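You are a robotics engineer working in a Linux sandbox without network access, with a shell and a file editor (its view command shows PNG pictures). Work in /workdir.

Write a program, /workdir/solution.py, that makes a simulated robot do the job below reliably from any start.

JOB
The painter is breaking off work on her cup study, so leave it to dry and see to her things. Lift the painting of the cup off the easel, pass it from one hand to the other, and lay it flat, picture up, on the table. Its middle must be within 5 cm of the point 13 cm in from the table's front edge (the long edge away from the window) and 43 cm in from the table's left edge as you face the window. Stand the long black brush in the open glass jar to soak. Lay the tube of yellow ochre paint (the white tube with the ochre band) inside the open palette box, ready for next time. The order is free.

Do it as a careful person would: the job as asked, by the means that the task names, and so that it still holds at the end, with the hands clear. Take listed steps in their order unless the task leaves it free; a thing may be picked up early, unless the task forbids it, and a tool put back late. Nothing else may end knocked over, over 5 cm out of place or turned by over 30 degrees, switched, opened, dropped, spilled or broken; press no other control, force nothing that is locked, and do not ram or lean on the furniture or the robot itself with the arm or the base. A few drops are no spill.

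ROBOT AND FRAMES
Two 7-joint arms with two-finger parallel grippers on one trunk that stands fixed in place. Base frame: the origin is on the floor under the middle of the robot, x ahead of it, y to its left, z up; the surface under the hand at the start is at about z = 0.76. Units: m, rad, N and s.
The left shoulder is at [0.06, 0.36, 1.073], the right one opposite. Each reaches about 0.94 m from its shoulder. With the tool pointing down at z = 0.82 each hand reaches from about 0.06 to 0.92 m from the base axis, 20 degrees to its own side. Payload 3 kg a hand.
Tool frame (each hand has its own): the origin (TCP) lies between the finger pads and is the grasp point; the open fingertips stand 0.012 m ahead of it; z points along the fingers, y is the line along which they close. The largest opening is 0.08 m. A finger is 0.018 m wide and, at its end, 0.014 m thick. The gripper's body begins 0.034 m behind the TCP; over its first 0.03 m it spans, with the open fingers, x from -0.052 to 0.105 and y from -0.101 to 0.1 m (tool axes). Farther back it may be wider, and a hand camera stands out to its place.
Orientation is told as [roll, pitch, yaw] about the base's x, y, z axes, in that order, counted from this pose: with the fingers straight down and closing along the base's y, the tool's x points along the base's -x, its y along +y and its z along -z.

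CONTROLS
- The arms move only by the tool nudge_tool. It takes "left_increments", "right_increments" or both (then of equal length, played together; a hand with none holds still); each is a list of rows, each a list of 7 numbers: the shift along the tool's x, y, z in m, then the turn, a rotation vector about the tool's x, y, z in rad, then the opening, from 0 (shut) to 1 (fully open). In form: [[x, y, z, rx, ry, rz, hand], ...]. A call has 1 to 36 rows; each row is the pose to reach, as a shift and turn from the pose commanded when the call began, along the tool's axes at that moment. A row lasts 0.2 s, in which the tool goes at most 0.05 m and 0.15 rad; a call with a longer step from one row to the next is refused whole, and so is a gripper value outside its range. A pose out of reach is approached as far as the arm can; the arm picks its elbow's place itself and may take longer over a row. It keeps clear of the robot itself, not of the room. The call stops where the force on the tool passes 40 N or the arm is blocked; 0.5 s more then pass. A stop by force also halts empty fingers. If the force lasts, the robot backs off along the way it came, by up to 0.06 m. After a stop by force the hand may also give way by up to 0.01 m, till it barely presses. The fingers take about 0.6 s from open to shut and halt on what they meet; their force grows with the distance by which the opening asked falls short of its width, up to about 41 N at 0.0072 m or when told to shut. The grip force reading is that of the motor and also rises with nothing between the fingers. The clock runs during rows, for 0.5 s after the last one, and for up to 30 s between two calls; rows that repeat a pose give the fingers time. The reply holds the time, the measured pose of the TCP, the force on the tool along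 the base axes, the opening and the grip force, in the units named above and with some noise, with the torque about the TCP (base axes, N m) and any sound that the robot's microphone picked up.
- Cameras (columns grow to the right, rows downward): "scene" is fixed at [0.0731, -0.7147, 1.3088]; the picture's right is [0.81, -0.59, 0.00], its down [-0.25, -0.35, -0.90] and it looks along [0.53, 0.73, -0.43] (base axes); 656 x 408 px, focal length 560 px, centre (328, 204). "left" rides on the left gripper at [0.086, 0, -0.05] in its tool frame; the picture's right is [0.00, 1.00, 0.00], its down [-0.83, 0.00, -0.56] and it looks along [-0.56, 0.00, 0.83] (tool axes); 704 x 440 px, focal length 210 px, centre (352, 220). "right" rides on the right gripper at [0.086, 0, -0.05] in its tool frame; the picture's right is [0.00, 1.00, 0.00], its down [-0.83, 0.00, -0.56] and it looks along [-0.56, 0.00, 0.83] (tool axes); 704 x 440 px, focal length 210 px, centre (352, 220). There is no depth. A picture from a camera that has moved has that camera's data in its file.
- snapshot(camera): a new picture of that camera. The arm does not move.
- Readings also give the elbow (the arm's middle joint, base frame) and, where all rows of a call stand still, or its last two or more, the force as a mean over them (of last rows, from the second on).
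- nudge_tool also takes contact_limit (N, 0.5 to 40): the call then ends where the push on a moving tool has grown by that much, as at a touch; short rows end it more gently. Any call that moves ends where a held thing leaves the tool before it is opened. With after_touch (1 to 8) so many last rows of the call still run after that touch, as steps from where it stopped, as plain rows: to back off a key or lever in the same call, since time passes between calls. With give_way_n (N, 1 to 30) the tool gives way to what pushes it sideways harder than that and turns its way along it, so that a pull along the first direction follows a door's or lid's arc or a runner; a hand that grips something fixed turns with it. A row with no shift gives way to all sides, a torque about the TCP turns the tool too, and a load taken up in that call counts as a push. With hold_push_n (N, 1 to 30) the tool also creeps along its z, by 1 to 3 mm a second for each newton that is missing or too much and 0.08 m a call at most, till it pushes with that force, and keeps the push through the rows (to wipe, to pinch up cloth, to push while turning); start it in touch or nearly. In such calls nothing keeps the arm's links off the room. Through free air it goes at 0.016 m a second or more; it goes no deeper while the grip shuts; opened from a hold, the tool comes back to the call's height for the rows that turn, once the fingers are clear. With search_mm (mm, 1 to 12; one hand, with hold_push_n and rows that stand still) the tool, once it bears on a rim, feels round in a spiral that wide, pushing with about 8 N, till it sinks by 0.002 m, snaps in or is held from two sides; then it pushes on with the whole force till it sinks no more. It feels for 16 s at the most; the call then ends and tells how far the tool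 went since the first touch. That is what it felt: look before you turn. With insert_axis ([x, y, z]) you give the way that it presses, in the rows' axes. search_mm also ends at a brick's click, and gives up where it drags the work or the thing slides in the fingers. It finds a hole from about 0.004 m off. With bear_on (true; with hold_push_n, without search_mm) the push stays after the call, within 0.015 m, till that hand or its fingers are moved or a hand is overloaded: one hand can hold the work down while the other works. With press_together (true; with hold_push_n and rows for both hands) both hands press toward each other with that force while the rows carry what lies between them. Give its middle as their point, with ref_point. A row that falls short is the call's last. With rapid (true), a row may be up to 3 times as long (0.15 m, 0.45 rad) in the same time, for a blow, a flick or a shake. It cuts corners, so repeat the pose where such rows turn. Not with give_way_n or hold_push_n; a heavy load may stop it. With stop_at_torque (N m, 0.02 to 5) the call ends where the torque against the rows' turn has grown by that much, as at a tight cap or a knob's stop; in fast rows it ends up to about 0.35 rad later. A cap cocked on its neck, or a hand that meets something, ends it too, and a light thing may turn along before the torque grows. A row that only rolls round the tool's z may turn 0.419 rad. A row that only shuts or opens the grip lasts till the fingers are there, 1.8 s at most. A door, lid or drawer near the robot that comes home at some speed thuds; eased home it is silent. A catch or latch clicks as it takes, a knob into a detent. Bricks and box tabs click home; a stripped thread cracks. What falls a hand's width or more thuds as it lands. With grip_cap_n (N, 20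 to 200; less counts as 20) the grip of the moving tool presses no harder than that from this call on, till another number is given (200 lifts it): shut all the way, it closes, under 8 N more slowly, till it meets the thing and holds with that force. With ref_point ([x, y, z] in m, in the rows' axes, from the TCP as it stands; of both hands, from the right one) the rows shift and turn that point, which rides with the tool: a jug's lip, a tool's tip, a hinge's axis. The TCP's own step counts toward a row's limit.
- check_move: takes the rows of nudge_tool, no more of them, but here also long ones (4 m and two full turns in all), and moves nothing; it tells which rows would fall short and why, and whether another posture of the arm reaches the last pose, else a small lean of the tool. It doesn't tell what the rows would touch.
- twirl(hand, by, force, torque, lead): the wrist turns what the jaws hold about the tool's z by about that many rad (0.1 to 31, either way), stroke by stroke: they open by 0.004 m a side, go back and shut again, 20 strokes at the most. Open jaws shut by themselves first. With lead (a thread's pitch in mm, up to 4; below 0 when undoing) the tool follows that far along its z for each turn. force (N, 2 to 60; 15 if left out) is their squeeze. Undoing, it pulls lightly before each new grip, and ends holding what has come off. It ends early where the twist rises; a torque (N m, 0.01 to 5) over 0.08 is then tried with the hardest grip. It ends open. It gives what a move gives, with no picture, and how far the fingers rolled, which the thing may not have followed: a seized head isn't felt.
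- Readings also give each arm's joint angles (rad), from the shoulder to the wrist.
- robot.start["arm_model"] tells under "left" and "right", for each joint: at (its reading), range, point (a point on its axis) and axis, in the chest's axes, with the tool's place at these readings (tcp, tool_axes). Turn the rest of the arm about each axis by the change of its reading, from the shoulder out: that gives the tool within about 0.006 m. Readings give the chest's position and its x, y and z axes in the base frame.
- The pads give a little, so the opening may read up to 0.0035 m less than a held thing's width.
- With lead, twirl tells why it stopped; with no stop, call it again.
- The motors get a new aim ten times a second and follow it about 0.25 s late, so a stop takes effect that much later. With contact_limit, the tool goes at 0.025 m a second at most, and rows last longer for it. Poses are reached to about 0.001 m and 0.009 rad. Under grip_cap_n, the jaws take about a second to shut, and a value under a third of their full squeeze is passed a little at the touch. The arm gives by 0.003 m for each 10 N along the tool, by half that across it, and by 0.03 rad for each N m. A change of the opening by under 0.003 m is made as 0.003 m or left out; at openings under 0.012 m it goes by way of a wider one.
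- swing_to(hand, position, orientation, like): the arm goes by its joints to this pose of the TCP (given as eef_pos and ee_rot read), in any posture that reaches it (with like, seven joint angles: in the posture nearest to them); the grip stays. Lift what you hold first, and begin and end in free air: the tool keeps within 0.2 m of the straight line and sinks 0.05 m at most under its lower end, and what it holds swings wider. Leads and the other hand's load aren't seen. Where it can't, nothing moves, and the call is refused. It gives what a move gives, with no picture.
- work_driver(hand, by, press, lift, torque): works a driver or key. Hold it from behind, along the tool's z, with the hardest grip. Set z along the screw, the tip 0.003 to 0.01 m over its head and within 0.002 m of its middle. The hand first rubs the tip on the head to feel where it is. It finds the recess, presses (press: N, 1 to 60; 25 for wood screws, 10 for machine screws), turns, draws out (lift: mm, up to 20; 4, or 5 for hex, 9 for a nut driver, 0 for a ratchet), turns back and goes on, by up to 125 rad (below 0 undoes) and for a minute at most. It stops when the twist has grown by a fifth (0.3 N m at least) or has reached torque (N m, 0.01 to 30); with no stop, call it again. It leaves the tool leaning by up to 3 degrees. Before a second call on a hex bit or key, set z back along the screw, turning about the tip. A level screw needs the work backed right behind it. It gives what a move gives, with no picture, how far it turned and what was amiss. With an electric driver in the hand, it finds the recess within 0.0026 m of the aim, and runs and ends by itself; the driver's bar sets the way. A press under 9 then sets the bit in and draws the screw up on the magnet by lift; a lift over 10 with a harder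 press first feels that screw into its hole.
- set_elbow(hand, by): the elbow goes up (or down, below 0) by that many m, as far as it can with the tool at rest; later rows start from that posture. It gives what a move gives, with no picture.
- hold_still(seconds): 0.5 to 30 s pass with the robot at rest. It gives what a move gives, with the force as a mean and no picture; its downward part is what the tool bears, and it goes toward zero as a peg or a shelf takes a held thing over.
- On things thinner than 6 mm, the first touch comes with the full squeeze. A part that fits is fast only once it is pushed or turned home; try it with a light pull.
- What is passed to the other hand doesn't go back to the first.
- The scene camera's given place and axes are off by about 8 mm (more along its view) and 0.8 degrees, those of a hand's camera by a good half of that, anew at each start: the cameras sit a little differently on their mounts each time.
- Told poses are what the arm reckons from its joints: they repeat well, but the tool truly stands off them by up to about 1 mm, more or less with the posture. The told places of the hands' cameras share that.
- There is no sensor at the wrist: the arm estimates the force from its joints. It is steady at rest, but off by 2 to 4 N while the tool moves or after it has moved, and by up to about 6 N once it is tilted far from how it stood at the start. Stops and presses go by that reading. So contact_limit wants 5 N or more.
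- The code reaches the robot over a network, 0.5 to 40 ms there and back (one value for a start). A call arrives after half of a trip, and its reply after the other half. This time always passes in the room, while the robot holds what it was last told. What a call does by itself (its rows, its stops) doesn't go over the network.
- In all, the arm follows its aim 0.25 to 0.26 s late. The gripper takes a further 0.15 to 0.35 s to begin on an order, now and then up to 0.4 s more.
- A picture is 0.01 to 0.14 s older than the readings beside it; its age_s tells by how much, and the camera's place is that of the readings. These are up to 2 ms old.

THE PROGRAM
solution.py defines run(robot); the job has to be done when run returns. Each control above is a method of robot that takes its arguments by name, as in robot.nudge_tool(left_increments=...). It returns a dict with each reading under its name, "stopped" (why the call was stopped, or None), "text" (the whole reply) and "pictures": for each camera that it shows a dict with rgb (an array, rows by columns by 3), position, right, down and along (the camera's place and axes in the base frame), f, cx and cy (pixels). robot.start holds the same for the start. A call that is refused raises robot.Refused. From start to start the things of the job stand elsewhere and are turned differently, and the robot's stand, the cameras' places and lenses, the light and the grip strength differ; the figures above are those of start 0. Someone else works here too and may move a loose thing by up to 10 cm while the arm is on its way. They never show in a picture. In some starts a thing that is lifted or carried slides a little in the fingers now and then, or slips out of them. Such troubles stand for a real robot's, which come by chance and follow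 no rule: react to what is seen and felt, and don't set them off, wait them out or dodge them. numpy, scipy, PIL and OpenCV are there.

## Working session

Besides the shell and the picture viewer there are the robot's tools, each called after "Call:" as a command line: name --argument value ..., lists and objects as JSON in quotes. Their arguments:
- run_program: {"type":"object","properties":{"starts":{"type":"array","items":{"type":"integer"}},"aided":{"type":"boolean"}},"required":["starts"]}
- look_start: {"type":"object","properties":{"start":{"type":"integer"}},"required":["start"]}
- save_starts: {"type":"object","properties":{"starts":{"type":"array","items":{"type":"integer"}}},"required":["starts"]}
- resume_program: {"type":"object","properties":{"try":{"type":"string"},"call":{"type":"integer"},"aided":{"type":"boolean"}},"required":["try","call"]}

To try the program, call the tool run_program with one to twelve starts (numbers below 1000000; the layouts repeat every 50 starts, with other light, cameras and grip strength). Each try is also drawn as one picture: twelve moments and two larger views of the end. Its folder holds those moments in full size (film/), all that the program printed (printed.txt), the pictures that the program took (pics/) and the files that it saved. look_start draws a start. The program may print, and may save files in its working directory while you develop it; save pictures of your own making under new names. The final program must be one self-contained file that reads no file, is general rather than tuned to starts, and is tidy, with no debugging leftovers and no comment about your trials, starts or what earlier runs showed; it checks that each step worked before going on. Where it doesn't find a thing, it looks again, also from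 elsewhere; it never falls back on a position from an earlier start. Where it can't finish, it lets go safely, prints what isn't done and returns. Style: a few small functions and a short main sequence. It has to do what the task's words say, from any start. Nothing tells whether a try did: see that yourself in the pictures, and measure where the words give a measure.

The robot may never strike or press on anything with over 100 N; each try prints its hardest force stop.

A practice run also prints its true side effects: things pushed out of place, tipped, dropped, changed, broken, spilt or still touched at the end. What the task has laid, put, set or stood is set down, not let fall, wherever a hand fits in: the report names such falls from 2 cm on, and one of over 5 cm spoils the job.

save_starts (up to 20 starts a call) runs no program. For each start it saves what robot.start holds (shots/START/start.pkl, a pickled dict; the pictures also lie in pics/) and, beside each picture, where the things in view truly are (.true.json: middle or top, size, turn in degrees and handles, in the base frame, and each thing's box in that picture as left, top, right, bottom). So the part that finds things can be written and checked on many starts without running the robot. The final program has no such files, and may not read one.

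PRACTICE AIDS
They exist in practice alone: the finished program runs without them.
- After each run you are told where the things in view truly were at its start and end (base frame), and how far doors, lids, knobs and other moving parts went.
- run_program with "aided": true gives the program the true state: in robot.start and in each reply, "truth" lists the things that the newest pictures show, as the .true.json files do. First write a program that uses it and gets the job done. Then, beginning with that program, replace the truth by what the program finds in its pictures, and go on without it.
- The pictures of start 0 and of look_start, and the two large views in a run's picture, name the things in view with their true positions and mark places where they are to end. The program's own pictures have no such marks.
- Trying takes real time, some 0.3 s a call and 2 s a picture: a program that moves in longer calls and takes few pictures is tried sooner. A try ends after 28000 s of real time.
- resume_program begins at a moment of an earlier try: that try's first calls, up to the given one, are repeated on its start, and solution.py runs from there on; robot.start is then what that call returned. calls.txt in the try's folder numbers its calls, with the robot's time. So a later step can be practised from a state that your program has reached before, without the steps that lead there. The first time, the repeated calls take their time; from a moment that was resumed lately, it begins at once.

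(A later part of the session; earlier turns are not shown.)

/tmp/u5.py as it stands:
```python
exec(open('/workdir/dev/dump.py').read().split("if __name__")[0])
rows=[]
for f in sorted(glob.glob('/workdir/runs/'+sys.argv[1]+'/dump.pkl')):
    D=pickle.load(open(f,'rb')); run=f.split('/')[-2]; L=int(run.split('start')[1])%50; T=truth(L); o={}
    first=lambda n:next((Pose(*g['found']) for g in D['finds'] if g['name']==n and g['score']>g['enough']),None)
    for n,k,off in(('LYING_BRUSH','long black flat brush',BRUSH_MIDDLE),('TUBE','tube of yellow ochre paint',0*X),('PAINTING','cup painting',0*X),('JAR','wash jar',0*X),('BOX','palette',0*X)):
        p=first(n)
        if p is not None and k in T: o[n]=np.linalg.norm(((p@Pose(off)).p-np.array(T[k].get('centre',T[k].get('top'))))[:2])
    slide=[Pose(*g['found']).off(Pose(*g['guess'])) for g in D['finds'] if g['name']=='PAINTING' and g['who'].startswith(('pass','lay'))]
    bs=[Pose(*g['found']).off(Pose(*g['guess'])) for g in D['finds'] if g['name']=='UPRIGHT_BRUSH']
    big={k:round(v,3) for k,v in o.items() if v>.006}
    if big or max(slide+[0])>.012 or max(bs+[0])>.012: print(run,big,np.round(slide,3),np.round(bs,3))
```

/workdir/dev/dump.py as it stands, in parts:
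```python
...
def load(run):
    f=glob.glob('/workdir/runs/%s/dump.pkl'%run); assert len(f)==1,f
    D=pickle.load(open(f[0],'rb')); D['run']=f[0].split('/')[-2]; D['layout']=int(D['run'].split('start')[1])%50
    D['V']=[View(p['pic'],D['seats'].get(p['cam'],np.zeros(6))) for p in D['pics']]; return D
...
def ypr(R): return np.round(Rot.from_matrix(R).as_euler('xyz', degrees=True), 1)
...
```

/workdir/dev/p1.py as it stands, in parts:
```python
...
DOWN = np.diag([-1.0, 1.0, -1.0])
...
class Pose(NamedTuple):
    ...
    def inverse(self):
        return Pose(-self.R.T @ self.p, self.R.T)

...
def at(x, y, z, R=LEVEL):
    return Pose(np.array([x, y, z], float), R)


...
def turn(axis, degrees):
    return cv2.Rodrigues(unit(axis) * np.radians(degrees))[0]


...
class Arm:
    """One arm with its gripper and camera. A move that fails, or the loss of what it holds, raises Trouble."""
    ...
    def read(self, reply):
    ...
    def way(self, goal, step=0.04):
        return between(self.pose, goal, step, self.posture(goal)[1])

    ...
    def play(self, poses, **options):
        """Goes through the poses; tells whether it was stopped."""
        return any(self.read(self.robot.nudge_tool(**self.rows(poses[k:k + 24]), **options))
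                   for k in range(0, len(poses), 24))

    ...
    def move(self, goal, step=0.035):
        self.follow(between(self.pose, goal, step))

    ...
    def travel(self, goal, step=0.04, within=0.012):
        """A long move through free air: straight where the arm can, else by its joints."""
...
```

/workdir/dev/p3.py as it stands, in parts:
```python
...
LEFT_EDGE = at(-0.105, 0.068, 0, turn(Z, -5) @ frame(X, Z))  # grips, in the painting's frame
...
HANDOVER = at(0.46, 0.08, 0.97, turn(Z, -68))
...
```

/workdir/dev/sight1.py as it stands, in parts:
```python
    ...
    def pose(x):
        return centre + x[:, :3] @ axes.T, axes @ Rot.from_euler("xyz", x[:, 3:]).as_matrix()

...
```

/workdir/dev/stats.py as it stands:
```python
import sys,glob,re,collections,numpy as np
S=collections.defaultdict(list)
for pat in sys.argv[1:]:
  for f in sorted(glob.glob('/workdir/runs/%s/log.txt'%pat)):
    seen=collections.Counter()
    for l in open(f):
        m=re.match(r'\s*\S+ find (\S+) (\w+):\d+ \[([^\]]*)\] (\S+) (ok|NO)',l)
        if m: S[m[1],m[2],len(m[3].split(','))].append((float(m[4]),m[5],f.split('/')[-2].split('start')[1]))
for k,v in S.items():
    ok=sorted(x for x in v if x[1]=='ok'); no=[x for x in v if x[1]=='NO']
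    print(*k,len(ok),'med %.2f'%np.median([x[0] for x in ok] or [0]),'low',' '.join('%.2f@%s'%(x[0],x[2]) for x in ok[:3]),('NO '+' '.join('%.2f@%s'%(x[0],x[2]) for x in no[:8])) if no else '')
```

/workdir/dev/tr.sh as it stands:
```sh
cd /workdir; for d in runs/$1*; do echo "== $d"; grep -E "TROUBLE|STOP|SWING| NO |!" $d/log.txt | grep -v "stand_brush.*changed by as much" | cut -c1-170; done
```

Call:
run_program --starts '[3336,3387,3441,3494,3545,3597,3648,3699]'

```text
start 3336: the program ran to its end; ended at 372 s after 260 calls; force stops 0; side effects: none; picture: runs/030_start3336/film.png
truly, at the start (base frame, m): cup painting middle [0.718, 0.122, 0.86], turned -74.0 degrees; table front edge top [0.33, -0.15, 0.76], turned -90.0 degrees; long black flat brush middle [0.305, -0.315, 0.764], turned -39.0 degrees; wash jar top [0.58, 0.33, 0.764], turned -90.0 degrees; tube of yellow ochre paint middle [0.8, -0.277, 0.767], turned -90.0 degrees; palette top [0.593, -0.246, 0.764], turned 99.0 degrees; table easel middle [0.724, 0.125, 0.842], turned -74.0 degrees; black paint rag middle [0.592, 0.107, 0.766], its own corners [[0.497, 0.234, 0.761], [0.53, -0.001, 0.762], [0.695, -0.005, 0.761], [0.655, 0.195, 0.77]], 71% lying open; remote back key middle [0.605, -0.009, 0.78], slid to -0.0 (shut 0.0, open 0.001); remote volume up key middle [0.594, -0.01, 0.78], slid to -0.0 (shut 0.0, open 0.001); remote volume down key middle [0.585, -0.01, 0.78], slid to -0.0 (shut 0.0, open 0.001); remote left key middle [0.619, -0.012, 0.78], slid to -0.0 (shut 0.0, open 0.001); remote number one key middle [0.55, -0.008, 0.78], slid to -0.0 (shut 0.0, open 0.001); remote list key middle [0.637, -0.013, 0.78], slid to -0.0 (shut 0.0, open 0.001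); remote zoom key middle [0.57, -0.019, 0.78], slid to -0.0 (shut 0.0, open 0.001); remote number four key middle [0.535, -0.008, 0.78], slid to -0.0 (shut 0.0, open 0.001)
truly, at the end (base frame, m): cup painting middle [0.33, 0.247, 0.762], turned -90.0 degrees; table front edge top [0.33, -0.15, 0.76], turned -90.0 degrees; long black flat brush middle [0.606, 0.294, 0.897], turned 128.0 degrees; wash jar top [0.58, 0.33, 0.764], turned -90.0 degrees; tube of yellow ochre paint middle [0.622, -0.219, 0.777], turned -91.0 degrees; palette top [0.593, -0.246, 0.764], turned 99.0 degrees; can of picture varnish middle [0.485, 0.635, 0.834], turned -90.0 degrees; brush wash jar middle [0.58, 0.33, 0.806], turned -90.0 degrees; work lamp head middle [0.696, -0.603, 1.246], turned to -35.0 degrees (shut -35.0, open 0.0); eraser middle [0.485, 0.3, 0.766], turned -80.0 degrees; blank canvas panel middle [0.625, 0.49, 0.762], turned -88.0 degrees; tube box lid middle [0.584, -0.8, 0.805], turned to -0.0 degrees (shut 0.0, open 105.0); steel oil dipper middle [0.635, -0.575, 0.773], turned -90.0 degrees; blob of blue paint middle [0.552, -0.39, 0.774], slid to -0.0 (shut 0.0, open 0.002); blob of violet paint middle [0.517, -0.358, 0.774], slid to -0.0 (shut 0.0, open 0.002); wooden tube box middle [0.585, -0.8, 0.78], turned -90.0 degrees
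truly, parts that move: remote back key slides from 0 (shut) to 1 (open) mm: -0 at the start, -0 to -0 on the way, -0 at the end; remote volume up key slides from 0 (shut) to 1 (open) mm: -0 at the start, -0 to -0 on the way, -0 at the end; remote volume down key slides from 0 (shut) to 1 (open) mm: -0 at the start, -0 to -0 on the way, -0 at the end; remote left key slides from 0 (shut) to 1 (open) mm: -0 at the start, -0 to -0 on the way, -0 at the end; remote number one key slides from 0 (shut) to 1 (open) mm: -0 at the start, -0 to -0 on the way, -0 at the end; remote list key slides from 0 (shut) to 1 (open) mm: -0 at the start, -0 to -0 on the way, -0 at the end; remote zoom key slides from 0 (shut) to 1 (open) mm: -0 at the start, -0 to -0 on the way, -0 at the end; remote number four key slides from 0 (shut) to 1 (open) mm: -0 at the start, -0 to -0 on the way, -0 at the end

start 3387: the program ran to its end; ended at 365 s after 258 calls; force stops 0; side effects: none; picture: runs/030_start3387/film.png
truly, at the start (base frame, m): cup painting middle [0.818, 0.123, 0.86], turned -74.0 degrees; table front edge top [0.43, -0.15, 0.76], turned -90.0 degrees; long black flat brush middle [0.467, -0.3, 0.764], turned 70.0 degrees; wash jar top [0.68, 0.33, 0.764], turned -90.0 degrees; tube of yellow ochre paint middle [0.9, -0.277, 0.767], turned -90.0 degrees; palette top [0.695, -0.213, 0.764], turned -91.0 degrees; palette box middle [0.695, -0.213, 0.777], turned -91.0 degrees; blob of yellow ochre paint middle [0.756, -0.275, 0.773], slid to -0.0 (shut 0.0, open 0.002); brush wash jar middle [0.68, 0.33, 0.806], turned -90.0 degrees; blob of yellow paint middle [0.763, -0.335, 0.773], slid to -0.0 (shut 0.0, open 0.002); eraser middle [0.585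, 0.3, 0.766], turned -80.0 degrees; black paint rag middle [0.692, 0.107, 0.766], its own corners [[0.597, 0.234, 0.761], [0.63, -0.001, 0.762], [0.795, -0.005, 0.761], [0.755, 0.196, 0.77]], 71% lying open; red round brush middle [0.723, -0.454, 0.763], turned -1.0 degrees; blob of crimson paint middle [0.767, -0.184, 0.772], slid to -0.0 (shut 0.0, open 0.002); blob of white paint middle [0.785, -0.191, 0.775], slid to -0.0 (shut 0.0, open 0.002); remote number seven key middle [0.62, -0.008, 0.78], slid to -0.0 (shut 0.0, open 0.001)
truly, at the end (base frame, m): cup painting middle [0.434, 0.249, 0.762], turned -90.0 degrees; table front edge top [0.43, -0.15, 0.76], turned -90.0 degrees; long black flat brush middle [0.706, 0.294, 0.897], turned 126.0 degrees; wash jar top [0.68, 0.33, 0.764], turned -90.0 degrees; tube of yellow ochre paint middle [0.666, -0.234, 0.777], turned -125.0 degrees; palette top [0.695, -0.213, 0.764], turned -91.0 degrees; eraser middle [0.585, 0.3, 0.766], turned -80.0 degrees; brush wash jar middle [0.68, 0.33, 0.806], turned -90.0 degrees
truly, parts that move: blob of yellow ochre paint slides from 0 (shut) to 2 (open) mm: -0 at the start, -0 to -0 on the way, -0 at the end; blob of yellow paint slides from 0 (shut) to 2 (open) mm: -0 at the start, -0 to -0 on the way, -0 at the end; blob of crimson paint slides from 0 (shut) to 2 (open) mm: -0 at the start, -0 to -0 on the way, -0 at the end; blob of white paint slides from 0 (shut) to 2 (open) mm: -0 at the start, -0 to -0 on the way, -0 at the end; remote number seven key slides from 0 (shut) to 1 (open) mm: -0 at the start, -0 to -0 on the way, -0 at the end; blob of orange paint slides from 0 (shut) to 2 (open) mm: -0 at the start, -0 to -0 on the way, -0 at the end; blob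 of brown paint slides from 0 (shut) to 2 (open) mm: -0 at the start, -0 to -0 on the way, -0 at the end; varnish spray button slides from 0 (shut) to 3 (open) mm: -0 at the start, -0 to -0 on the way, -0 at the end

start 3441: the program ran to its end; ended at 318 s after 228 calls; force stops 0; side effects: none; picture: runs/030_start3441/film.png
truly, at the start (base frame, m): cup painting middle [0.768, 0.122, 0.86], turned -74.0 degrees; table front edge top [0.38, -0.15, 0.76], turned -90.0 degrees; long black flat brush middle [0.348, -0.135, 0.764], turned -84.0 degrees; wash jar top [0.63, 0.33, 0.764], turned -90.0 degrees; tube of yellow ochre paint middle [0.85, -0.277, 0.767], turned -90.0 degrees; palette top [0.626, -0.265, 0.764], turned -176.0 degrees; blob of yellow ochre paint middle [0.569, -0.332, 0.773], slid to -0.0 (shut 0.0, open 0.002); palette box middle [0.626, -0.265, 0.778], turned -176.0 degrees; blob of yellow paint middle [0.509, -0.343, 0.773], slid to -0.0 (shut 0.0, open 0.002); blob of crimson paint middle [0.66, -0.335, 0.772], slid to -0.0 (shut 0.0, open 0.002); blob of white paint middle [0.654, -0.353, 0.775], slid to -0.0 (shut 0.0, open 0.002); black paint rag middle [0.642, 0.107, 0.766], its own corners [[0.547, 0.234, 0.761], [0.58, -0.001, 0.762], [0.745, -0.005, 0.761], [0.705, 0.195, 0.77]], 71% lying open; eraser middle [0.535, 0.3, 0.766], turned -80.0 degrees; blob of orange paint middle [0.688, -0.342, 0.776], slid to -0.0 (shut 0.0, open 0.002); brush wash jar middle [0.63, 0.33, 0.806], turned -90.0 degrees; remote number seven key middle [0.57, -0.008, 0.78], slid to -0.0 (shut 0.0, open 0.001)
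truly, at the end (base frame, m): cup painting middle [0.384, 0.245, 0.762], turned -91.0 degrees; table front edge top [0.38, -0.15, 0.76], turned -90.0 degrees; long black flat brush middle [0.657, 0.295, 0.897], turned 128.0 degrees; wash jar top [0.63, 0.33, 0.764], turned -90.0 degrees; tube of yellow ochre paint middle [0.598, -0.233, 0.777], turned -90.0 degrees; palette top [0.626, -0.265, 0.764], turned -176.0 degrees; varnish spray button middle [0.535, 0.635, 0.917], slid to -0.0 (shut 0.0, open 0.003); can of picture varnish middle [0.535, 0.635, 0.834], turned -90.0 degrees; eraser middle [0.535, 0.3, 0.766], turned -80.0 degrees; brush wash jar middle [0.63, 0.33, 0.806], turned -90.0 degrees; work lamp head middle [0.746, -0.603, 1.246], turned to -35.0 degrees (shut -35.0, open 0.0); blank canvas panel middle [0.675, 0.49, 0.762], turned -88.0 degrees; blob of yellow paint middle [0.509, -0.343, 0.773], slid to -0.0 (shut 0.0, open 0.002); tube box lid middle [0.634, -0.8, 0.805], turned to -0.0 degrees (shut 0.0, open 105.0)
truly, parts that move: blob of yellow ochre paint slides from 0 (shut) to 2 (open) mm: -0 at the start, -0 to -0 on the way, -0 at the end; blob of yellow paint slides from 0 (shut) to 2 (open) mm: -0 at the start, -0 to -0 on the way, -0 at the end; blob of crimson paint slides from 0 (shut) to 2 (open) mm: -0 at the start, -0 to -0 on the way, -0 at the end; blob of white paint slides from 0 (shut) to 2 (open) mm: -0 at the start, -0 to -0 on the way, -0 at the end; blob of orange paint slides from 0 (shut) to 2 (open) mm: -0 at the start, -0 to -0 on the way, -0 at the end; remote number seven key slides from 0 (shut) to 1 (open) mm: -0 at the start, -0 to -0 on the way, -0 at the end; varnish spray button slides from 0 (shut) to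 3 (open) mm: -0 at the start, -0 to -0 on the way, -0 at the end; blob of violet paint slides from 0 (shut) to 2 (open) mm: -0 at the start, -0 to -0 on the way, -0 at the end

start 3494: the program ran to its end; ended at 330 s after 227 calls; force stops 0; side effects: none; picture: runs/030_start3494/film.png
truly, at the start (base frame, m): cup painting middle [0.818, 0.122, 0.86], turned -74.0 degrees; table front edge top [0.43, -0.15, 0.76], turned -90.0 degrees; long black flat brush middle [0.474, -0.336, 0.764], turned -119.0 degrees; wash jar top [0.56, 0.44, 0.764], turned 21.0 degrees; tube of yellow ochre paint middle [0.9, -0.277, 0.767], turned -90.0 degrees; palette top [0.695, -0.213, 0.764], turned -91.0 degrees; palette box middle [0.695, -0.213, 0.777], turned -91.0 degrees; blob of yellow ochre paint middle [0.756, -0.275, 0.773], slid to -0.0 (shut 0.0, open 0.002); blob of crimson paint middle [0.767, -0.184, 0.772], slid to -0.0 (shut 0.0, open 0.002); blob of yellow paint middle [0.763, -0.336, 0.773], slid to -0.0 (shut 0.0, open 0.002); blob of white paint middle [0.785, -0.192, 0.775], slid to -0.0 (shut 0.0, open 0.002); blob of orange paint middle [0.776, -0.157, 0.776], slid to -0.0 (shut 0.0, open 0.002); blob of brown paint middle [0.709, -0.077, 0.773], slid to -0.0 (shut 0.0, open 0.002); blob of violet paint middle [0.788, -0.115, 0.774], slid to -0.0 (shut 0.0, open 0.002); blob of blue paint middle [0.758, -0.078, 0.774], slid to -0.0 (shut 0.0, open 0.002); remote number five key middle [0.635, -0.021, 0.78], slid to -0.0 (shut 0.0, open 0.001)
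truly, at the end (base frame, m): cup painting middle [0.431, 0.25, 0.762], turned -90.0 degrees; table front edge top [0.43, -0.15, 0.76], turned -90.0 degrees; long black flat brush middle [0.59, 0.408, 0.898], turned 133.0 degrees; tube of yellow ochre paint middle [0.665, -0.235, 0.777], turned -125.0 degrees; palette top [0.695, -0.213, 0.764], turned -91.0 degrees; varnish spray button middle [0.585, 0.635, 0.917], slid to -0.0 (shut 0.0, open 0.003); brush wash jar middle [0.56, 0.44, 0.806], turned 21.0 degrees; can of picture varnish middle [0.585, 0.635, 0.834], turned -90.0 degrees; eraser middle [0.585, 0.3, 0.766], turned -80.0 degrees
truly, parts that move: blob of yellow ochre paint slides from 0 (shut) to 2 (open) mm: -0 at the start, -0 to -0 on the way, -0 at the end; blob of crimson paint slides from 0 (shut) to 2 (open) mm: -0 at the start, -0 to -0 on the way, -0 at the end; blob of yellow paint slides from 0 (shut) to 2 (open) mm: -0 at the start, -0 to -0 on the way, -0 at the end; blob of white paint slides from 0 (shut) to 2 (open) mm: -0 at the start, -0 to -0 on the way, -0 at the end; blob of orange paint slides from 0 (shut) to 2 (open) mm: -0 at the start, -0 to -0 on the way, -0 at the end; blob of brown paint slides from 0 (shut) to 2 (open) mm: -0 at the start, -0 to -0 on the way, -0 at the end; blob of violet paint slides from 0 (shut) to 2 (open) mm: -0 at the start, -0 to -0 on the way, -0 at the end; blob of blue paint slides from 0 (shut) to 2 (open) mm: -0 at the start, -0 to -0 on the way, -0 at the end

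start 3545: the program ran to its end; ended at 320 s after 227 calls; force stops 0; side effects: none; picture: runs/030_start3545/film.png
truly, at the start (base frame, m): cup painting middle [0.768, 0.123, 0.86], turned -74.0 degrees; table front edge top [0.38, -0.15, 0.76], turned -90.0 degrees; long black flat brush middle [0.372, -0.216, 0.764], turned 148.0 degrees; wash jar top [0.607, 0.304, 0.764], turned 97.0 degrees; tube of yellow ochre paint middle [0.85, -0.277, 0.767], turned -90.0 degrees; palette top [0.645, -0.213, 0.764], turned -91.0 degrees; brush wash jar middle [0.607, 0.304, 0.806], turned 97.0 degrees; table easel middle [0.774, 0.125, 0.842], turned -74.0 degrees; black paint rag middle [0.642, 0.107, 0.766], its own corners [[0.547, 0.234, 0.761], [0.58, -0.001, 0.762], [0.745, -0.005, 0.761], [0.705, 0.196, 0.77]], 71% lying open; palette box middle [0.645, -0.213, 0.777], turned -91.0 degrees; blob of yellow ochre paint middle [0.706, -0.275, 0.773], slid to -0.0 (shut 0.0, open 0.002); blob of yellow paint middle [0.713, -0.335, 0.773], slid to -0.0 (shut 0.0, open 0.002); eraser middle [0.535, 0.3, 0.766], turned -80.0 degrees; blob of crimson paint middle [0.717, -0.184, 0.772], slid to -0.0 (shut 0.0, open 0.002); blob of white paint middle [0.735, -0.191, 0.775], slid to -0.0 (shut 0.0, open 0.002); blob of orange paint middle [0.726, -0.157, 0.776], slid to -0.0 (shut 0.0, open 0.002)
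truly, at the end (base frame, m): cup painting middle [0.385, 0.251, 0.762], turned -90.0 degrees; table front edge top [0.38, -0.15, 0.76], turned -90.0 degrees; long black flat brush middle [0.629, 0.266, 0.897], turned 119.0 degrees; wash jar top [0.607, 0.304, 0.764], turned 97.0 degrees; tube of yellow ochre paint middle [0.612, -0.23, 0.777], turned -88.0 degrees; palette top [0.645, -0.213, 0.764], turned -91.0 degrees; brush wash jar middle [0.607, 0.304, 0.806], turned 97.0 degrees; eraser middle [0.535, 0.3, 0.766], turned -80.0 degrees; work lamp head middle [0.746, -0.603, 1.246], turned to -35.0 degrees (shut -35.0, open 0.0); blank canvas panel middle [0.675, 0.49, 0.762], turned -88.0 degrees; tube box lid middle [0.635, -0.8, 0.805], turned to -0.0 degrees (shut 0.0, open 105.0)
truly, parts that move: blob of yellow ochre paint slides from 0 (shut) to 2 (open) mm: -0 at the start, -0 to -0 on the way, -0 at the end; blob of yellow paint slides from 0 (shut) to 2 (open) mm: -0 at the start, -0 to -0 on the way, -0 at the end; blob of crimson paint slides from 0 (shut) to 2 (open) mm: -0 at the start, -0 to -0 on the way, -0 at the end; blob of white paint slides from 0 (shut) to 2 (open) mm: -0 at the start, -0 to -0 on the way, -0 at the end; blob of orange paint slides from 0 (shut) to 2 (open) mm: -0 at the start, -0 to -0 on the way, -0 at the end; blob of brown paint slides from 0 (shut) to 2 (open) mm: -0 at the start, -0 to -0 on the way, -0 at the end; blob of violet paint slides from 0 (shut) to 2 (open) mm: -0 at the start, -0 to -0 on the way, -0 at the end; work lamp head turns from -35 (shut) to 0 (open) degrees: -35 at the start, -35 to -35 on the way, -35 at the end

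start 3597: the program ran to its end; ended at 365 s after 263 calls; force stops 0; side effects: none; picture: runs/030_start3597/film.png
truly, at the start (base frame, m): cup painting middle [0.768, 0.072, 0.86], turned -74.0 degrees; table front edge top [0.38, -0.2, 0.76], turned -90.0 degrees; long black flat brush middle [0.334, -0.398, 0.764], turned 108.0 degrees; wash jar top [0.53, 0.364, 0.764], turned 170.0 degrees; tube of yellow ochre paint middle [0.85, -0.327, 0.767], turned -90.0 degrees; palette top [0.644, -0.263, 0.764], turned -91.0 degrees; varnish spray button middle [0.535, 0.585, 0.917], slid to -0.0 (shut 0.0, open 0.003); can of picture varnish middle [0.535, 0.585, 0.834], turned -90.0 degrees; blob of yellow ochre paint middle [0.706, -0.325, 0.773], slid to -0.0 (shut 0.0, open 0.002); palette box middle [0.644, -0.263, 0.777], turned -91.0 degrees; blob of yellow paint middle [0.713, -0.386, 0.773], slid to -0.0 (shut 0.0, open 0.002); blob of crimson paint middle [0.717, -0.234, 0.772], slid to -0.0 (shut 0.0, open 0.002); blob of white paint middle [0.735, -0.242, 0.775], slid to -0.0 (shut 0.0, open 0.002); red round brush middle [0.673, -0.504, 0.763], turned -2.0 degrees; blob of orange paint middle [0.726, -0.207, 0.776], slid to -0.0 (shut 0.0, open 0.002); brush wash jar middle [0.53, 0.364, 0.806], turned 170.0 degrees
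truly, at the end (base frame, m): cup painting middle [0.38, 0.199, 0.762], turned -90.0 degrees; table front edge top [0.38, -0.2, 0.76], turned -90.0 degrees; long black flat brush middle [0.556, 0.329, 0.897], turned 129.0 degrees; wash jar top [0.53, 0.364, 0.764], turned 170.0 degrees; tube of yellow ochre paint middle [0.612, -0.288, 0.777], turned -90.0 degrees; palette top [0.644, -0.263, 0.764], turned -91.0 degrees; brush wash jar middle [0.53, 0.364, 0.806], turned 170.0 degrees; eraser middle [0.535, 0.25, 0.766], turned -80.0 degrees; work lamp head middle [0.746, -0.653, 1.246], turned to -35.0 degrees (shut -35.0, open 0.0); blank canvas panel middle [0.675, 0.44, 0.762], turned -88.0 degrees
truly, parts that move: varnish spray button slides from 0 (shut) to 3 (open) mm: -0 at the start, -0 to -0 on the way, -0 at the end; blob of yellow ochre paint slides from 0 (shut) to 2 (open) mm: -0 at the start, -0 to -0 on the way, -0 at the end; blob of yellow paint slides from 0 (shut) to 2 (open) mm: -0 at the start, -0 to -0 on the way, -0 at the end; blob of crimson paint slides from 0 (shut) to 2 (open) mm: -0 at the start, -0 to -0 on the way, -0 at the end; blob of white paint slides from 0 (shut) to 2 (open) mm: -0 at the start, -0 to -0 on the way, -0 at the end; blob of orange paint slides from 0 (shut) to 2 (open) mm: -0 at the start, -0 to -0 on the way, -0 at the end; remote number one key slides from 0 (shut) to 1 (open) mm: -0 at the start, -0 to -0 on the way, -0 at the end; remote number two key slides from 0 (shut) to 1 (open) mm: -0 at the start, -0 to -0 on the way, -0 at the end

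start 3648: the program ran to its end; ended at 318 s after 227 calls; force stops 0; side effects: none; picture: runs/030_start3648/film.png
truly, at the start (base frame, m): cup painting middle [0.718, 0.072, 0.86], turned -74.0 degrees; table front edge top [0.33, -0.2, 0.76], turned -90.0 degrees; long black flat brush middle [0.286, -0.18, 0.764], turned -45.0 degrees; wash jar top [0.477, 0.397, 0.764], turned 49.0 degrees; tube of yellow ochre paint middle [0.8, -0.327, 0.767], turned -90.0 degrees; palette top [0.594, -0.263, 0.764], turned -91.0 degrees; varnish spray button middle [0.485, 0.585, 0.917], slid to -0.0 (shut 0.0, open 0.003); can of picture varnish middle [0.485, 0.585, 0.834], turned -90.0 degrees; brush wash jar middle [0.477, 0.397, 0.806], turned 49.0 degrees; palette box middle [0.594, -0.263, 0.777], turned -91.0 degrees; remote number nine key middle [0.52, -0.084, 0.78], slid to -0.0 (shut 0.0, open 0.001); blob of brown paint middle [0.609, -0.127, 0.773], slid to -0.0 (shut 0.0, open 0.002); blob of crimson paint middle [0.667, -0.234, 0.772], slid to -0.0 (shut 0.0, open 0.002); blob of orange paint middle [0.676, -0.207, 0.776], slid to -0.0 (shut 0.0, open 0.002); blob of yellow ochre paint middle [0.656, -0.325, 0.773], slid to -0.0 (shut 0.0, open 0.002); remote number eight key middle [0.52, -0.071, 0.78], slid to -0.0 (shut 0.0, open 0.001)
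truly, at the end (base frame, m): cup painting middle [0.33, 0.197, 0.762], turned -89.0 degrees; table front edge top [0.33, -0.2, 0.76], turned -90.0 degrees; long black flat brush middle [0.512, 0.37, 0.897], turned 142.0 degrees; wash jar top [0.477, 0.397, 0.764], turned 49.0 degrees; tube of yellow ochre paint middle [0.566, -0.288, 0.777], turned -90.0 degrees; palette top [0.594, -0.263, 0.764], turned -91.0 degrees; can of picture varnish middle [0.485, 0.585, 0.834], turned -90.0 degrees; brush wash jar middle [0.477, 0.397, 0.806], turned 49.0 degrees; work lamp head middle [0.696, -0.653, 1.246], turned to -35.0 degrees (shut -35.0, open 0.0); eraser middle [0.485, 0.25, 0.766], turned -80.0 degrees; blank canvas panel middle [0.625, 0.44, 0.762], turned -88.0 degrees; steel oil dipper middle [0.635, -0.625, 0.773], turned -90.0 degrees; wide green brush middle [0.611, -0.544, 0.767], turned -3.0 degrees; red round brush middle [0.623, -0.504, 0.763], turned -2.0 degrees; tube box lid middle [0.584, -0.85, 0.805], turned to -0.0 degrees (shut 0.0, open 105.0)
truly, parts that move: varnish spray button slides from 0 (shut) to 3 (open) mm: -0 at the start, -0 to -0 on the way, -0 at the end; remote number nine key slides from 0 (shut) to 1 (open) mm: -0 at the start, -0 to -0 on the way, -0 at the end; blob of brown paint slides from 0 (shut) to 2 (open) mm: -0 at the start, -0 to -0 on the way, -0 at the end; blob of crimson paint slides from 0 (shut) to 2 (open) mm: -0 at the start, -0 to -0 on the way, -0 at the end; blob of orange paint slides from 0 (shut) to 2 (open) mm: -0 at the start, -0 to -0 on the way, -0 at the end; blob of yellow ochre paint slides from 0 (shut) to 2 (open) mm: -0 at the start, -0 to -0 on the way, -0 at the end; remote number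 eight key slides from 0 (shut) to 1 (open) mm: -0 at the start, -0 to -0 on the way, -0 at the end; blob of white paint slides from 0 (shut) to 2 (open) mm: -0 at the start, -0 to -0 on the way, -0 at the end

start 3699: the program ran to its end; ended at 326 s after 229 calls; force stops 0; side effects: none; picture: runs/030_start3699/film.png
truly, at the start (base frame, m): cup painting middle [0.718, 0.122, 0.86], turned -74.0 degrees; table front edge top [0.33, -0.15, 0.76], turned -90.0 degrees; long black flat brush middle [0.352, -0.159, 0.764], turned -130.0 degrees; wash jar top [0.486, 0.527, 0.764], turned -166.0 degrees; tube of yellow ochre paint middle [0.8, -0.277, 0.767], turned -90.0 degrees; palette top [0.595, -0.213, 0.764], turned -91.0 degrees; palette box middle [0.595, -0.213, 0.777], turned -91.0 degrees; eraser middle [0.485, 0.3, 0.766], turned -80.0 degrees; blob of yellow ochre paint middle [0.656, -0.275, 0.773], slid to -0.0 (shut 0.0, open 0.002); blob of yellow paint middle [0.663, -0.336, 0.773], slid to -0.0 (shut 0.0, open 0.002); blob of crimson paint middle [0.667, -0.184, 0.772], slid to -0.0 (shut 0.0, open 0.002); blob of white paint middle [0.685, -0.192, 0.775], slid to -0.0 (shut 0.0, open 0.002); blob of orange paint middle [0.676, -0.157, 0.776], slid to -0.0 (shut 0.0, open 0.002); blob of brown paint middle [0.609, -0.077, 0.773], slid to -0.0 (shut 0.0, open 0.002); blob of violet paint middle [0.688, -0.115, 0.774], slid to -0.0 (shut 0.0, open 0.002); blob of blue paint middle [0.658, -0.078, 0.774], slid to -0.0 (shut 0.0, open 0.002)
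truly, at the end (base frame, m): cup painting middle [0.332, 0.249, 0.762], turned -90.0 degrees; table front edge top [0.33, -0.15, 0.76], turned -90.0 degrees; long black flat brush middle [0.526, 0.509, 0.897], turned 153.0 degrees; wash jar top [0.486, 0.527, 0.764], turned -166.0 degrees; tube of yellow ochre paint middle [0.552, -0.234, 0.777], turned -92.0 degrees; palette top [0.595, -0.213, 0.764], turned -91.0 degrees; brush wash jar middle [0.486, 0.527, 0.806], turned -166.0 degrees; can of picture varnish middle [0.485, 0.635, 0.834], turned -90.0 degrees; work lamp head middle [0.696, -0.603, 1.246], turned to -35.0 degrees (shut -35.0, open 0.0); eraser middle [0.485, 0.3, 0.766], turned -80.0 degrees; blank canvas panel middle [0.625, 0.49, 0.762], turned -88.0 degrees; tube box lid middle [0.584, -0.8, 0.805], turned to -0.0 degrees (shut 0.0, open 105.0); steel oil dipper middle [0.635, -0.575, 0.773], turned -90.0 degrees; wooden tube box middle [0.585, -0.8, 0.78], turned -90.0 degrees; wide green brush middle [0.611, -0.494, 0.767], turned -3.0 degrees
truly, parts that move: blob of yellow ochre paint slides from 0 (shut) to 2 (open) mm: -0 at the start, -0 to -0 on the way, -0 at the end; blob of yellow paint slides from 0 (shut) to 2 (open) mm: -0 at the start, -0 to -0 on the way, -0 at the end; blob of crimson paint slides from 0 (shut) to 2 (open) mm: -0 at the start, -0 to -0 on the way, -0 at the end; blob of white paint slides from 0 (shut) to 2 (open) mm: -0 at the start, -0 to -0 on the way, -0 at the end; blob of orange paint slides from 0 (shut) to 2 (open) mm: -0 at the start, -0 to -0 on the way, -0 at the end; blob of brown paint slides from 0 (shut) to 2 (open) mm: -0 at the start, -0 to -0 on the way, -0 at the end; blob of violet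 paint slides from 0 (shut) to 2 (open) mm: -0 at the start, -0 to -0 on the way, -0 at the end; blob of blue paint slides from 0 (shut) to 2 (open) mm: -0 at the start, -0 to -0 on the way, -0 at the end
```

```bash
cd /workdir; sh dev/tr.sh 030; python dev/stats.py '02[67]*' '030*' 2>&1 | cut -c1-170; python /tmp/u5.py '030*'
```

```text
== runs/030_start3336
 302.9   STOP left dip_brush:734 stopped in row 4 (left hand): the force on the tool changed by as much [0.607 0.293 0.971] o 0.0053
== runs/030_start3387
 290.1   STOP left dip_brush:734 stopped in row 4 (left hand): the force on the tool changed by as much [0.707 0.295 0.973] o 0.005
== runs/030_start3441
 248.9   STOP left dip_brush:734 stopped in row 4 (left hand): the force on the tool changed by as much [0.659 0.295 0.97 ] o 0.0055
 302.9   STOP right lay_tube:834 stopped in row 9 (right hand): the force on the tool changed by as muc [ 0.598 -0.253  0.787] o 0.0264
== runs/030_start3494
 253.6   STOP left dip_brush:734 stopped in row 4 (left hand): the force on the tool changed by as much [0.595 0.411 0.977] o 0.0044
 310.5   STOP right lay_tube:834 stopped in row 10 (right hand): the force on the tool changed by as mu [ 0.645 -0.259  0.792] o 0.024
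== runs/030_start3545
 252.6   STOP left dip_brush:734 stopped in row 4 (left hand): the force on the tool changed by as much [0.635 0.267 0.977] o 0.0046
== runs/030_start3597
 296.2   STOP left dip_brush:734 stopped in row 4 (left hand): the force on the tool changed by as much [0.556 0.336 0.97 ] o 0.0049
 348.3   STOP right lay_tube:834 stopped in row 10 (right hand): the force on the tool changed by as mu [ 0.612 -0.309  0.787] o 0.0262
== runs/030_start3648
 132.8   STOP right prop_painting:609 stopped in row 6 (right hand): the force on the tool changed by as muc [0.329 0.209 0.948] o 0.0038
 251.4   STOP left dip_brush:734 stopped in row 4 (left hand): the force on the tool changed by as much [0.505 0.371 0.968] o 0.0056
 302.8   STOP right lay_tube:834 stopped in row 9 (right hand): the force on the tool changed by as muc [ 0.566 -0.31   0.787] o 0.0263
== runs/030_start3699
 257.2   STOP left dip_brush:734 stopped in row 4 (left hand): the force on the tool changed by as much [0.527 0.507 0.976] o 0.0048
 310.3   STOP right lay_tube:834 stopped in row 10 (right hand): the force on the tool changed by as mu [ 0.552 -0.26   0.789] o 0.0256
CORNER survey 4 22 med 0.74 low 0.68@2269 0.69@2722 0.70@2875 
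PAINTING lift_painting 2 14 med 0.90 low 0.88@2403 0.89@2269 0.89@2517 
PAINTING lift_painting 1 44 med 0.92 low 0.91@2269 0.91@2403 0.91@2722 
PAINTING pass_painting 1 22 med 0.94 low 0.86@2466 0.87@2773 0.92@2403 
PAINTING lay_painting 1 28 med 0.91 low 0.89@2269 0.89@2357 0.90@2357 
PAINTING dry_painting 1 22 med 0.88 low 0.86@2875 0.87@2269 0.87@2300 
JAR soak_brush 2 14 med 0.63 low 0.48@2300 0.51@2875 0.57@2568 
BOX find_box 2 49 med 0.73 low 0.62@2403 0.63@2403 0.66@3648 
LYING_BRUSH find_brush 2 27 med 0.88 low 0.79@3597 0.82@3648 0.83@3699 
LYING_BRUSH pick_brush 1 27 med 0.77 low 0.62@3494 0.63@3699 0.65@2466 
JAR stand_brush 1 65 med 0.55 low 0.42@2722 0.45@2722 0.47@2722 
UPRIGHT_BRUSH stand_brush 1 29 med 0.93 low 0.84@2875 0.85@2875 0.86@2722 
STANDING_BRUSH stand_brush 1 22 med 0.93 low 0.58@2875 0.64@2568 0.66@2517 
TUBE find_tube 1 22 med 0.91 low 0.82@2517 0.85@2773 0.86@2300 
TUBE pick_tube 1 22 med 0.84 low 0.55@2269 0.75@2773 0.75@2875 
BOX stow_tube 1 14 med 0.66 low 0.47@2269 0.54@2300 0.58@2466 
BOXED_TUBE stow_tube 1 22 med 0.82 low 0.74@2517 0.79@2269 0.79@2773 
PAINTING find_on_easel 2 8 med 0.91 low 0.89@3494 0.90@3387 0.90@3545 
PAINTING prop_painting 1 24 med 0.91 low 0.88@3648 0.89@3494 0.90@3441 
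JAR find_jar 2 8 med 0.67 low 0.65@3441 0.66@3336 0.66@3545 
JAR dip_brush 1 24 med 0.58 low 0.49@3648 0.50@3597 0.52@3597 
UPRIGHT_BRUSH dip_brush 1 16 med 0.94 low 0.88@3494 0.89@3699 0.91@3545 
BOX lay_tube 1 8 med 0.69 low 0.49@3336 0.60@3441 0.69@3648 
030_start3336 {'BOX': np.float64(0.007)} [0.003] [0.007 0.004]
030_start3387 {} [0.025] [0.005 0.003]
030_start3494 {} [0.005] [0.014 0.004]
030_start3545 {} [0.026] [0.007 0.002]
030_start3597 {} [0.022] [0.007 0.003]
030_start3648 {'BOX': np.float64(0.006)} [0.073] [0.005 0.006]
030_start3699 {'BOX': np.float64(0.008)} [0.003] [0.008 0.008]
```

```bash
cd /workdir; for s in 3648 3545; do sed -n '/== dry/,/== soak/p' runs/030_start$s/log.txt | cut -c1-150; done; cat > /tmp/u8.py <<'E'
exec(open('/workdir/dev/dump.py').read().split("if __name__")[0])
for f in sorted(glob.glob('/workdir/runs/0[23]*/dump.pkl')):
    D=pickle.load(open(f,'rb')); run=f.split('/')[-2]
    for g in D['finds']:
        if g['name']=='PAINTING' and g['who'].startswith('pass'):
            d=Pose(*g['guess']).inverse()@Pose(*g['found']); a=ypr(d.R)[2]
            if abs(a)>2: print(run,'turn',a,'shift at grip',((d@LEFT_EDGE).p-LEFT_EDGE.p)[:2])
E
python /tmp/u8.py; python dev/dump.py '030_start3648' 13,14,15,16 2 1.0
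```

```text
  57.0 == dry_painting
  64.1 find PAINTING find_on_easel:549 [10, 11] 0.91 ok [0.717 0.073 0.861] [ 53.1   0.  -74.4] off 0.098
  69.8 find PAINTING lift_painting:560 [12] 0.91 ok [0.719 0.072 0.86 ] [ 51.5   1.2 -73.5] off 0.007
  81.4   feel l lift_painting:565 False [0.716 0.242 0.92 ] o 0.0439 q [-0.07  0.68 -0.05  1.81  1.64  1.44  1.32]
  82.5 find PAINTING lift_painting:566 [13] 0.91 ok [0.717 0.071 0.861] [ 54.4   0.9 -73.9] off 0.008
  84.2   feel l lift_painting:568 False [0.716 0.22  0.922] o 0.0439 q [-0.05  0.69 -0.03  1.81  1.65  1.43  1.28]
  86.3   feel l lift_painting:569 False [0.725 0.183 0.919] o 0.0439 q [ 0.01  0.7  -0.03  1.78  1.71  1.38  1.28]
  88.1   grasp l lift_painting:570 None [0.725 0.183 0.919] o 0.0038 q [ 0.01  0.7  -0.02  1.78  1.71  1.38  1.28]
 100.6 find PAINTING pass_painting:585 [14] 0.93 ok [0.415 0.087 0.97 ] [  0.2   0.  -83.8] off 0.073
 109.9   grasp r pass_painting:590 None [ 0.426 -0.01   0.971] o 0.0038 q [ 0.12  0.21  0.26  2.51  1.79  1.41 -1.16]
 127.2 find PAINTING prop_painting:608 [15] 0.91 ok [0.333 0.256 0.904] [ -0.1 -60.1 -89.8] off 0.001
 130.2 find PAINTING prop_painting:609 [16] 0.93 ok [0.333 0.257 0.887] [  0.  -60.1 -90. ] off 0.003
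 132.8   STOP right prop_painting:609 stopped in row 6 (right hand): the force on the tool changed by as muc [0.329 0.209 0.948] o 0.0038
 132.8   feel r prop_painting:609 True [0.329 0.209 0.948] o 0.0038 q [0.75 0.3  0.41 2.21 0.56 0.2  0.6 ]
 135.3 find PAINTING prop_painting:611 [17] 0.88 ok [0.33  0.258 0.863] [ -0.6 -59.8 -89.7] off 0.001
 138.5   grasp r prop_painting:612 None [0.33  0.199 0.964] o 0.0038 q [0.74 0.24 0.41 2.23 0.56 0.24 0.6 ]
 153.9 find PAINTING dry_painting:632 [18] 0.89 ok [0.33  0.196 0.762] [  0.    0.  -89.7] off 0.003
 166.4 == soak_brush
  59.4 == dry_painting
  66.5 find PAINTING find_on_easel:549 [10, 11] 0.90 ok [0.768 0.122 0.861] [ 52.6   1.  -73.5] off 0.032
  72.1 find PAINTING lift_painting:560 [12] 0.93 ok [0.768 0.124 0.859] [ 53.6   0.3 -74.1] off 0.005
  83.2   feel l lift_painting:565 False [0.765 0.294 0.918] o 0.0439 q [-0.16  0.84 -0.05  1.55  1.57  1.52  1.4 ]
  84.2 find PAINTING lift_painting:566 [13] 0.93 ok [0.767 0.125 0.86 ] [ 53.5  -0.3 -74.7] off 0.003
  86.2   feel l lift_painting:568 False [0.769 0.276 0.917] o 0.0439 q [-0.12  0.86 -0.06  1.53  1.6   1.52  1.4 ]
  88.5   feel l lift_painting:569 False [0.777 0.237 0.915] o 0.0439 q [-0.08  0.87 -0.03  1.52  1.62  1.46  1.4 ]
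  90.2   grasp l lift_painting:570 None [0.777 0.237 0.915] o 0.0039 q [-0.08  0.87 -0.03  1.52  1.62  1.46  1.4 ]
 103.8 find PAINTING pass_painting:585 [14] 0.94 ok [0.439 0.08  0.97 ] [  0.   -0.2 -70.4] off 0.026
 113.1   grasp r pass_painting:590 None [ 0.471 -0.011  0.969] o 0.0039 q [-0.06  0.41  0.39  2.23  1.46  1.46 -1.03]
 130.3 find PAINTING prop_painting:608 [15] 0.91 ok [0.383 0.305 0.907] [  0.1 -60.3 -89.8] off 0.004
 132.8 find PAINTING prop_painting:609 [16] 0.92 ok [0.385 0.309 0.885] [  1.1 -59.9 -91.2] off 0.004
 134.7   feel r prop_painting:609 False [0.386 0.259 0.945] o 0.0039 q [0.84 0.46 0.26 1.93 0.48 0.33 0.62]
 137.7 find PAINTING prop_painting:611 [17] 0.91 ok [0.385 0.307 0.864] [ -0.1 -59.4 -89.8] off 0.005
 141.1   grasp r prop_painting:612 None [0.384 0.249 0.963] o 0.0039 q [0.84 0.41 0.26 1.97 0.48 0.35 0.63]
 156.6 find PAINTING dry_painting:632 [18] 0.88 ok [0.386 0.25  0.762] [  0.    0.  -90.4] off 0.003
 172.5 == soak_brush
022_start1390 turn 2.7 shift at grip [-0.003 -0.006]
023_start1577 turn -5.9 shift at grip [ 0.004 -0.004]
029_start3183 turn -2.1 shift at grip [0.004 0.003]
029_start3234 turn -2.1 shift at grip [0.005 0.001]
030_start3387 turn -3.7 shift at grip [-0.003 -0.01 ]
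030_start3545 turn -2.5 shift at grip [-0.006 -0.015]
030_start3597 turn -2.3 shift at grip [-0.004 -0.013]
030_start3648 turn -15.6 shift at grip [-0.001 -0.013]
```

View /workdir/view/a.png

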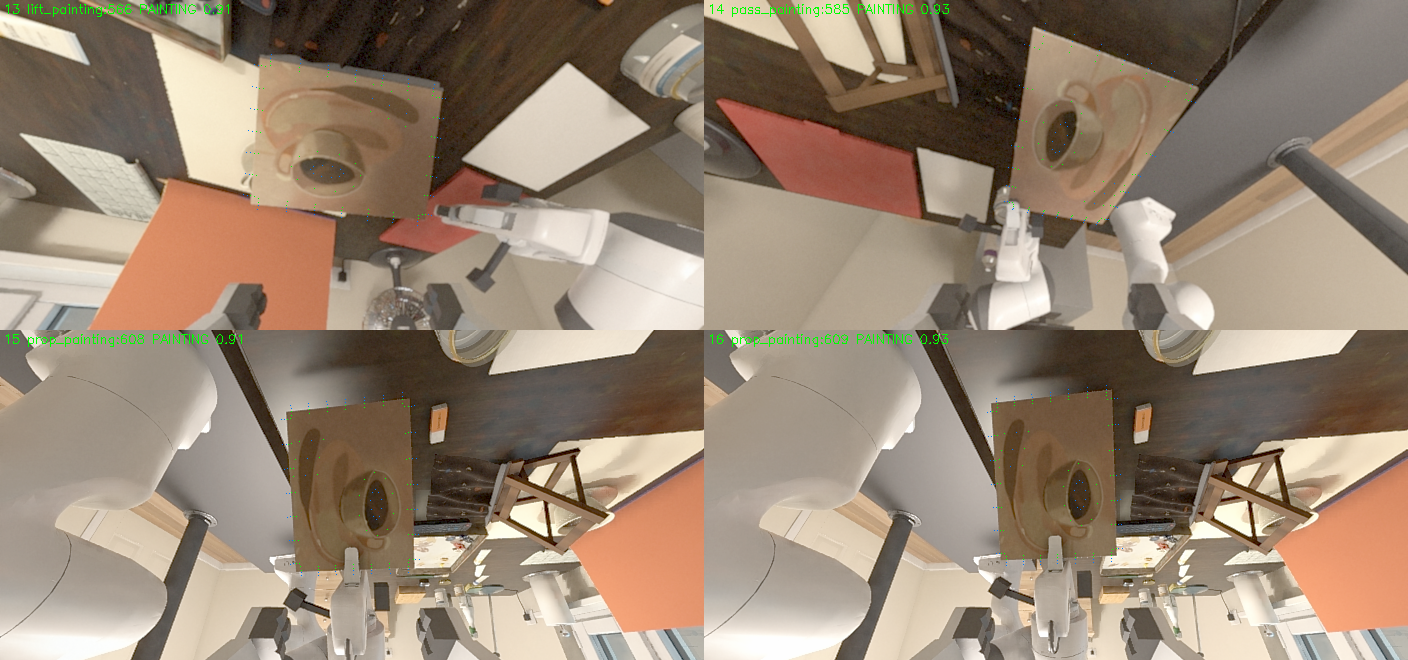

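```bash
cd /workdir; sed -n 66,84p runs/030_start3648/calls.txt; cat dev/p1.py dev/p2.py dev/p3.py > solution.py; python - <<'E'
import pickle,numpy as np
S=pickle.load(open('/workdir/shots/48/start.pkl','rb'))
open('/workdir/solution.py','a').write('''
MODEL=%r
def run(robot):
    robot.start["arm_model"]=MODEL
    left=Arm(robot,"left"); right=Arm(robot,"right"); left.asked_opening=0
    def tell(tag):
        h=robot.hold_still(seconds=0.5); left.read(h)
        r=robot.snapshot(camera="scene"); t=[x for x in r["truth"] if x["name"]=="cup painting"]
        c=np.array(t[0].get("centre",t[0].get("middle"))) if t else None
        print(tag,None if c is None else (left.pose.inverse()@Pose(c)).p.round(4),h["left_contact_force"],h["left_finger_force"])
    R=turn(Z,-73.9)@turn(X,54.4)
    tell("grip")
    left.move(left.pose + R @ [0, 0.025, 0.01], 0.008); tell("lift1")
    left.move(left.pose + Z * 0.06 - X * 0.02, 0.02); tell("lift2")
    right.travel(at(0.45, -0.25, 1.15, DOWN)); tell("wait")
    w=left.way(HANDOVER @ LEFT_EDGE, 0.025)
    for k in range(0,len(w),5): left.play(w[k:k+5]); tell("way%%d"%%k)
'''%({k:{a:np.array(b).tolist() for a,b in v.items()} for k,v in S['arm_model'].items() if k in('left','right')},))
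E
```

```text
66 79.1 s nudge_tool
67 81.4 s nudge_tool
68 82.5 s hold_still
69 82.5 s snapshot
70 84.2 s nudge_tool
71 86.3 s nudge_tool
72 88.1 s nudge_tool
73 89.4 s nudge_tool
74 90.8 s nudge_tool
75 90.8 s check_move
76 93.2 s nudge_tool
77 93.2 s check_move
78 95.7 s nudge_tool
79 95.7 s check_move
80 99.6 s nudge_tool
81 100.6 s hold_still
82 100.7 s snapshot
83 101.1 s check_move
84 105.4 s nudge_tool
```

Call:
resume_program --try "030_start3648" --call 72 --aided true

```text
start 3648: the program ran to its end; ended at 102 s after 18 calls; force stops 0; side effects: canvas is still touched; picture: runs/031_start3648/film.png
truly, at the start (base frame, m): cup painting middle [0.718, 0.072, 0.86], turned -74.0 degrees; table front edge top [0.33, -0.2, 0.76], turned -90.0 degrees; long black flat brush middle [0.286, -0.18, 0.764], turned -45.0 degrees; wash jar top [0.477, 0.397, 0.764], turned 49.0 degrees; tube of yellow ochre paint middle [0.8, -0.327, 0.767], turned -90.0 degrees; palette top [0.594, -0.263, 0.764], turned -91.0 degrees; varnish spray button middle [0.485, 0.585, 0.917], slid to -0.0 (shut 0.0, open 0.003); can of picture varnish middle [0.485, 0.585, 0.834], turned -90.0 degrees; brush wash jar middle [0.477, 0.397, 0.806], turned 49.0 degrees; palette box middle [0.594, -0.263, 0.777], turned -91.0 degrees; remote number nine key middle [0.52, -0.084, 0.78], slid to -0.0 (shut 0.0, open 0.001); blob of brown paint middle [0.609, -0.127, 0.773], slid to -0.0 (shut 0.0, open 0.002); blob of crimson paint middle [0.667, -0.234, 0.772], slid to -0.0 (shut 0.0, open 0.002); blob of orange paint middle [0.676, -0.207, 0.776], slid to -0.0 (shut 0.0, open 0.002); blob of yellow ochre paint middle [0.656, -0.325, 0.773], slid to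 -0.0 (shut 0.0, open 0.002); remote number eight key middle [0.52, -0.071, 0.78], slid to -0.0 (shut 0.0, open 0.001)
truly, at the end (base frame, m): cup painting middle [0.415, 0.087, 0.969], turned -84.0 degrees; table front edge top [0.33, -0.2, 0.76], turned -90.0 degrees; long black flat brush middle [0.286, -0.18, 0.764], turned -45.0 degrees; wash jar top [0.477, 0.397, 0.764], turned 49.0 degrees; tube of yellow ochre paint middle [0.8, -0.327, 0.767], turned -90.0 degrees; palette top [0.594, -0.263, 0.764], turned -91.0 degrees; eraser middle [0.485, 0.25, 0.766], turned -80.0 degrees; brush wash jar middle [0.477, 0.397, 0.806], turned 49.0 degrees; black paint rag middle [0.591, 0.058, 0.766], its own corners [[0.498, 0.189, 0.761], [0.53, -0.051, 0.762], [0.694, -0.052, 0.761], [0.654, 0.149, 0.773]], 72% lying open; table easel middle [0.721, 0.074, 0.842], turned -77.0 degrees; blank canvas panel middle [0.625, 0.44, 0.762], turned -88.0 degrees; television remote middle [0.569, -0.071, 0.77], turned -90.0 degrees; varnish spray button middle [0.485, 0.585, 0.917], slid to -0.0 (shut 0.0, open 0.003); blob of brown paint middle [0.609, -0.127, 0.773], slid to -0.0 (shut 0.0, open 0.002); can of picture varnish middle [0.485, 0.585, 0.834], turned -90.0 degrees; palette box middle [0.594, -0.263, 0.777], turned -91.0 degrees
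truly, parts that move: varnish spray button slides from 0 (shut) to 3 (open) mm: -0 at the start, -0 to -0 on the way, -0 at the end; remote number nine key slides from 0 (shut) to 1 (open) mm: -0 at the start, -0 to -0 on the way, -0 at the end; blob of brown paint slides from 0 (shut) to 2 (open) mm: -0 at the start, -0 to -0 on the way, -0 at the end; blob of crimson paint slides from 0 (shut) to 2 (open) mm: -0 at the start, -0 to -0 on the way, -0 at the end; blob of orange paint slides from 0 (shut) to 2 (open) mm: -0 at the start, -0 to -0 on the way, -0 at the end; blob of yellow ochre paint slides from 0 (shut) to 2 (open) mm: -0 at the start, -0 to -0 on the way, -0 at the end; remote number eight key slides from 0 (shut) to 1 (open) mm: -0 at the start, -0 to -0 on the way, -0 at the end; blob of white paint slides from 0 (shut) to 2 (open) mm: -0 at the start, -0 to -0 on the way, -0 at the end
grip [-0.0592  0.0007  0.1095] [1.7, 3.4, 0.5] 23.0
lift1 [-6.000e-02 -1.000e-04  1.105e-01] [0.8, 4.2, -0.1] 22.9
lift2 [-0.0996  0.0001  0.0894] [0.5, 3.8, -0.9] 22.9
wait [-0.0996  0.0002  0.0895] [-0.1, 5.6, 1.4] 22.6
way0 [-0.0994 -0.0003  0.0899] [2.8, 4.0, 0.4] 22.8
way5 [-0.0994 -0.0003  0.0898] [0.9, 4.9, 0.3] 22.8
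```

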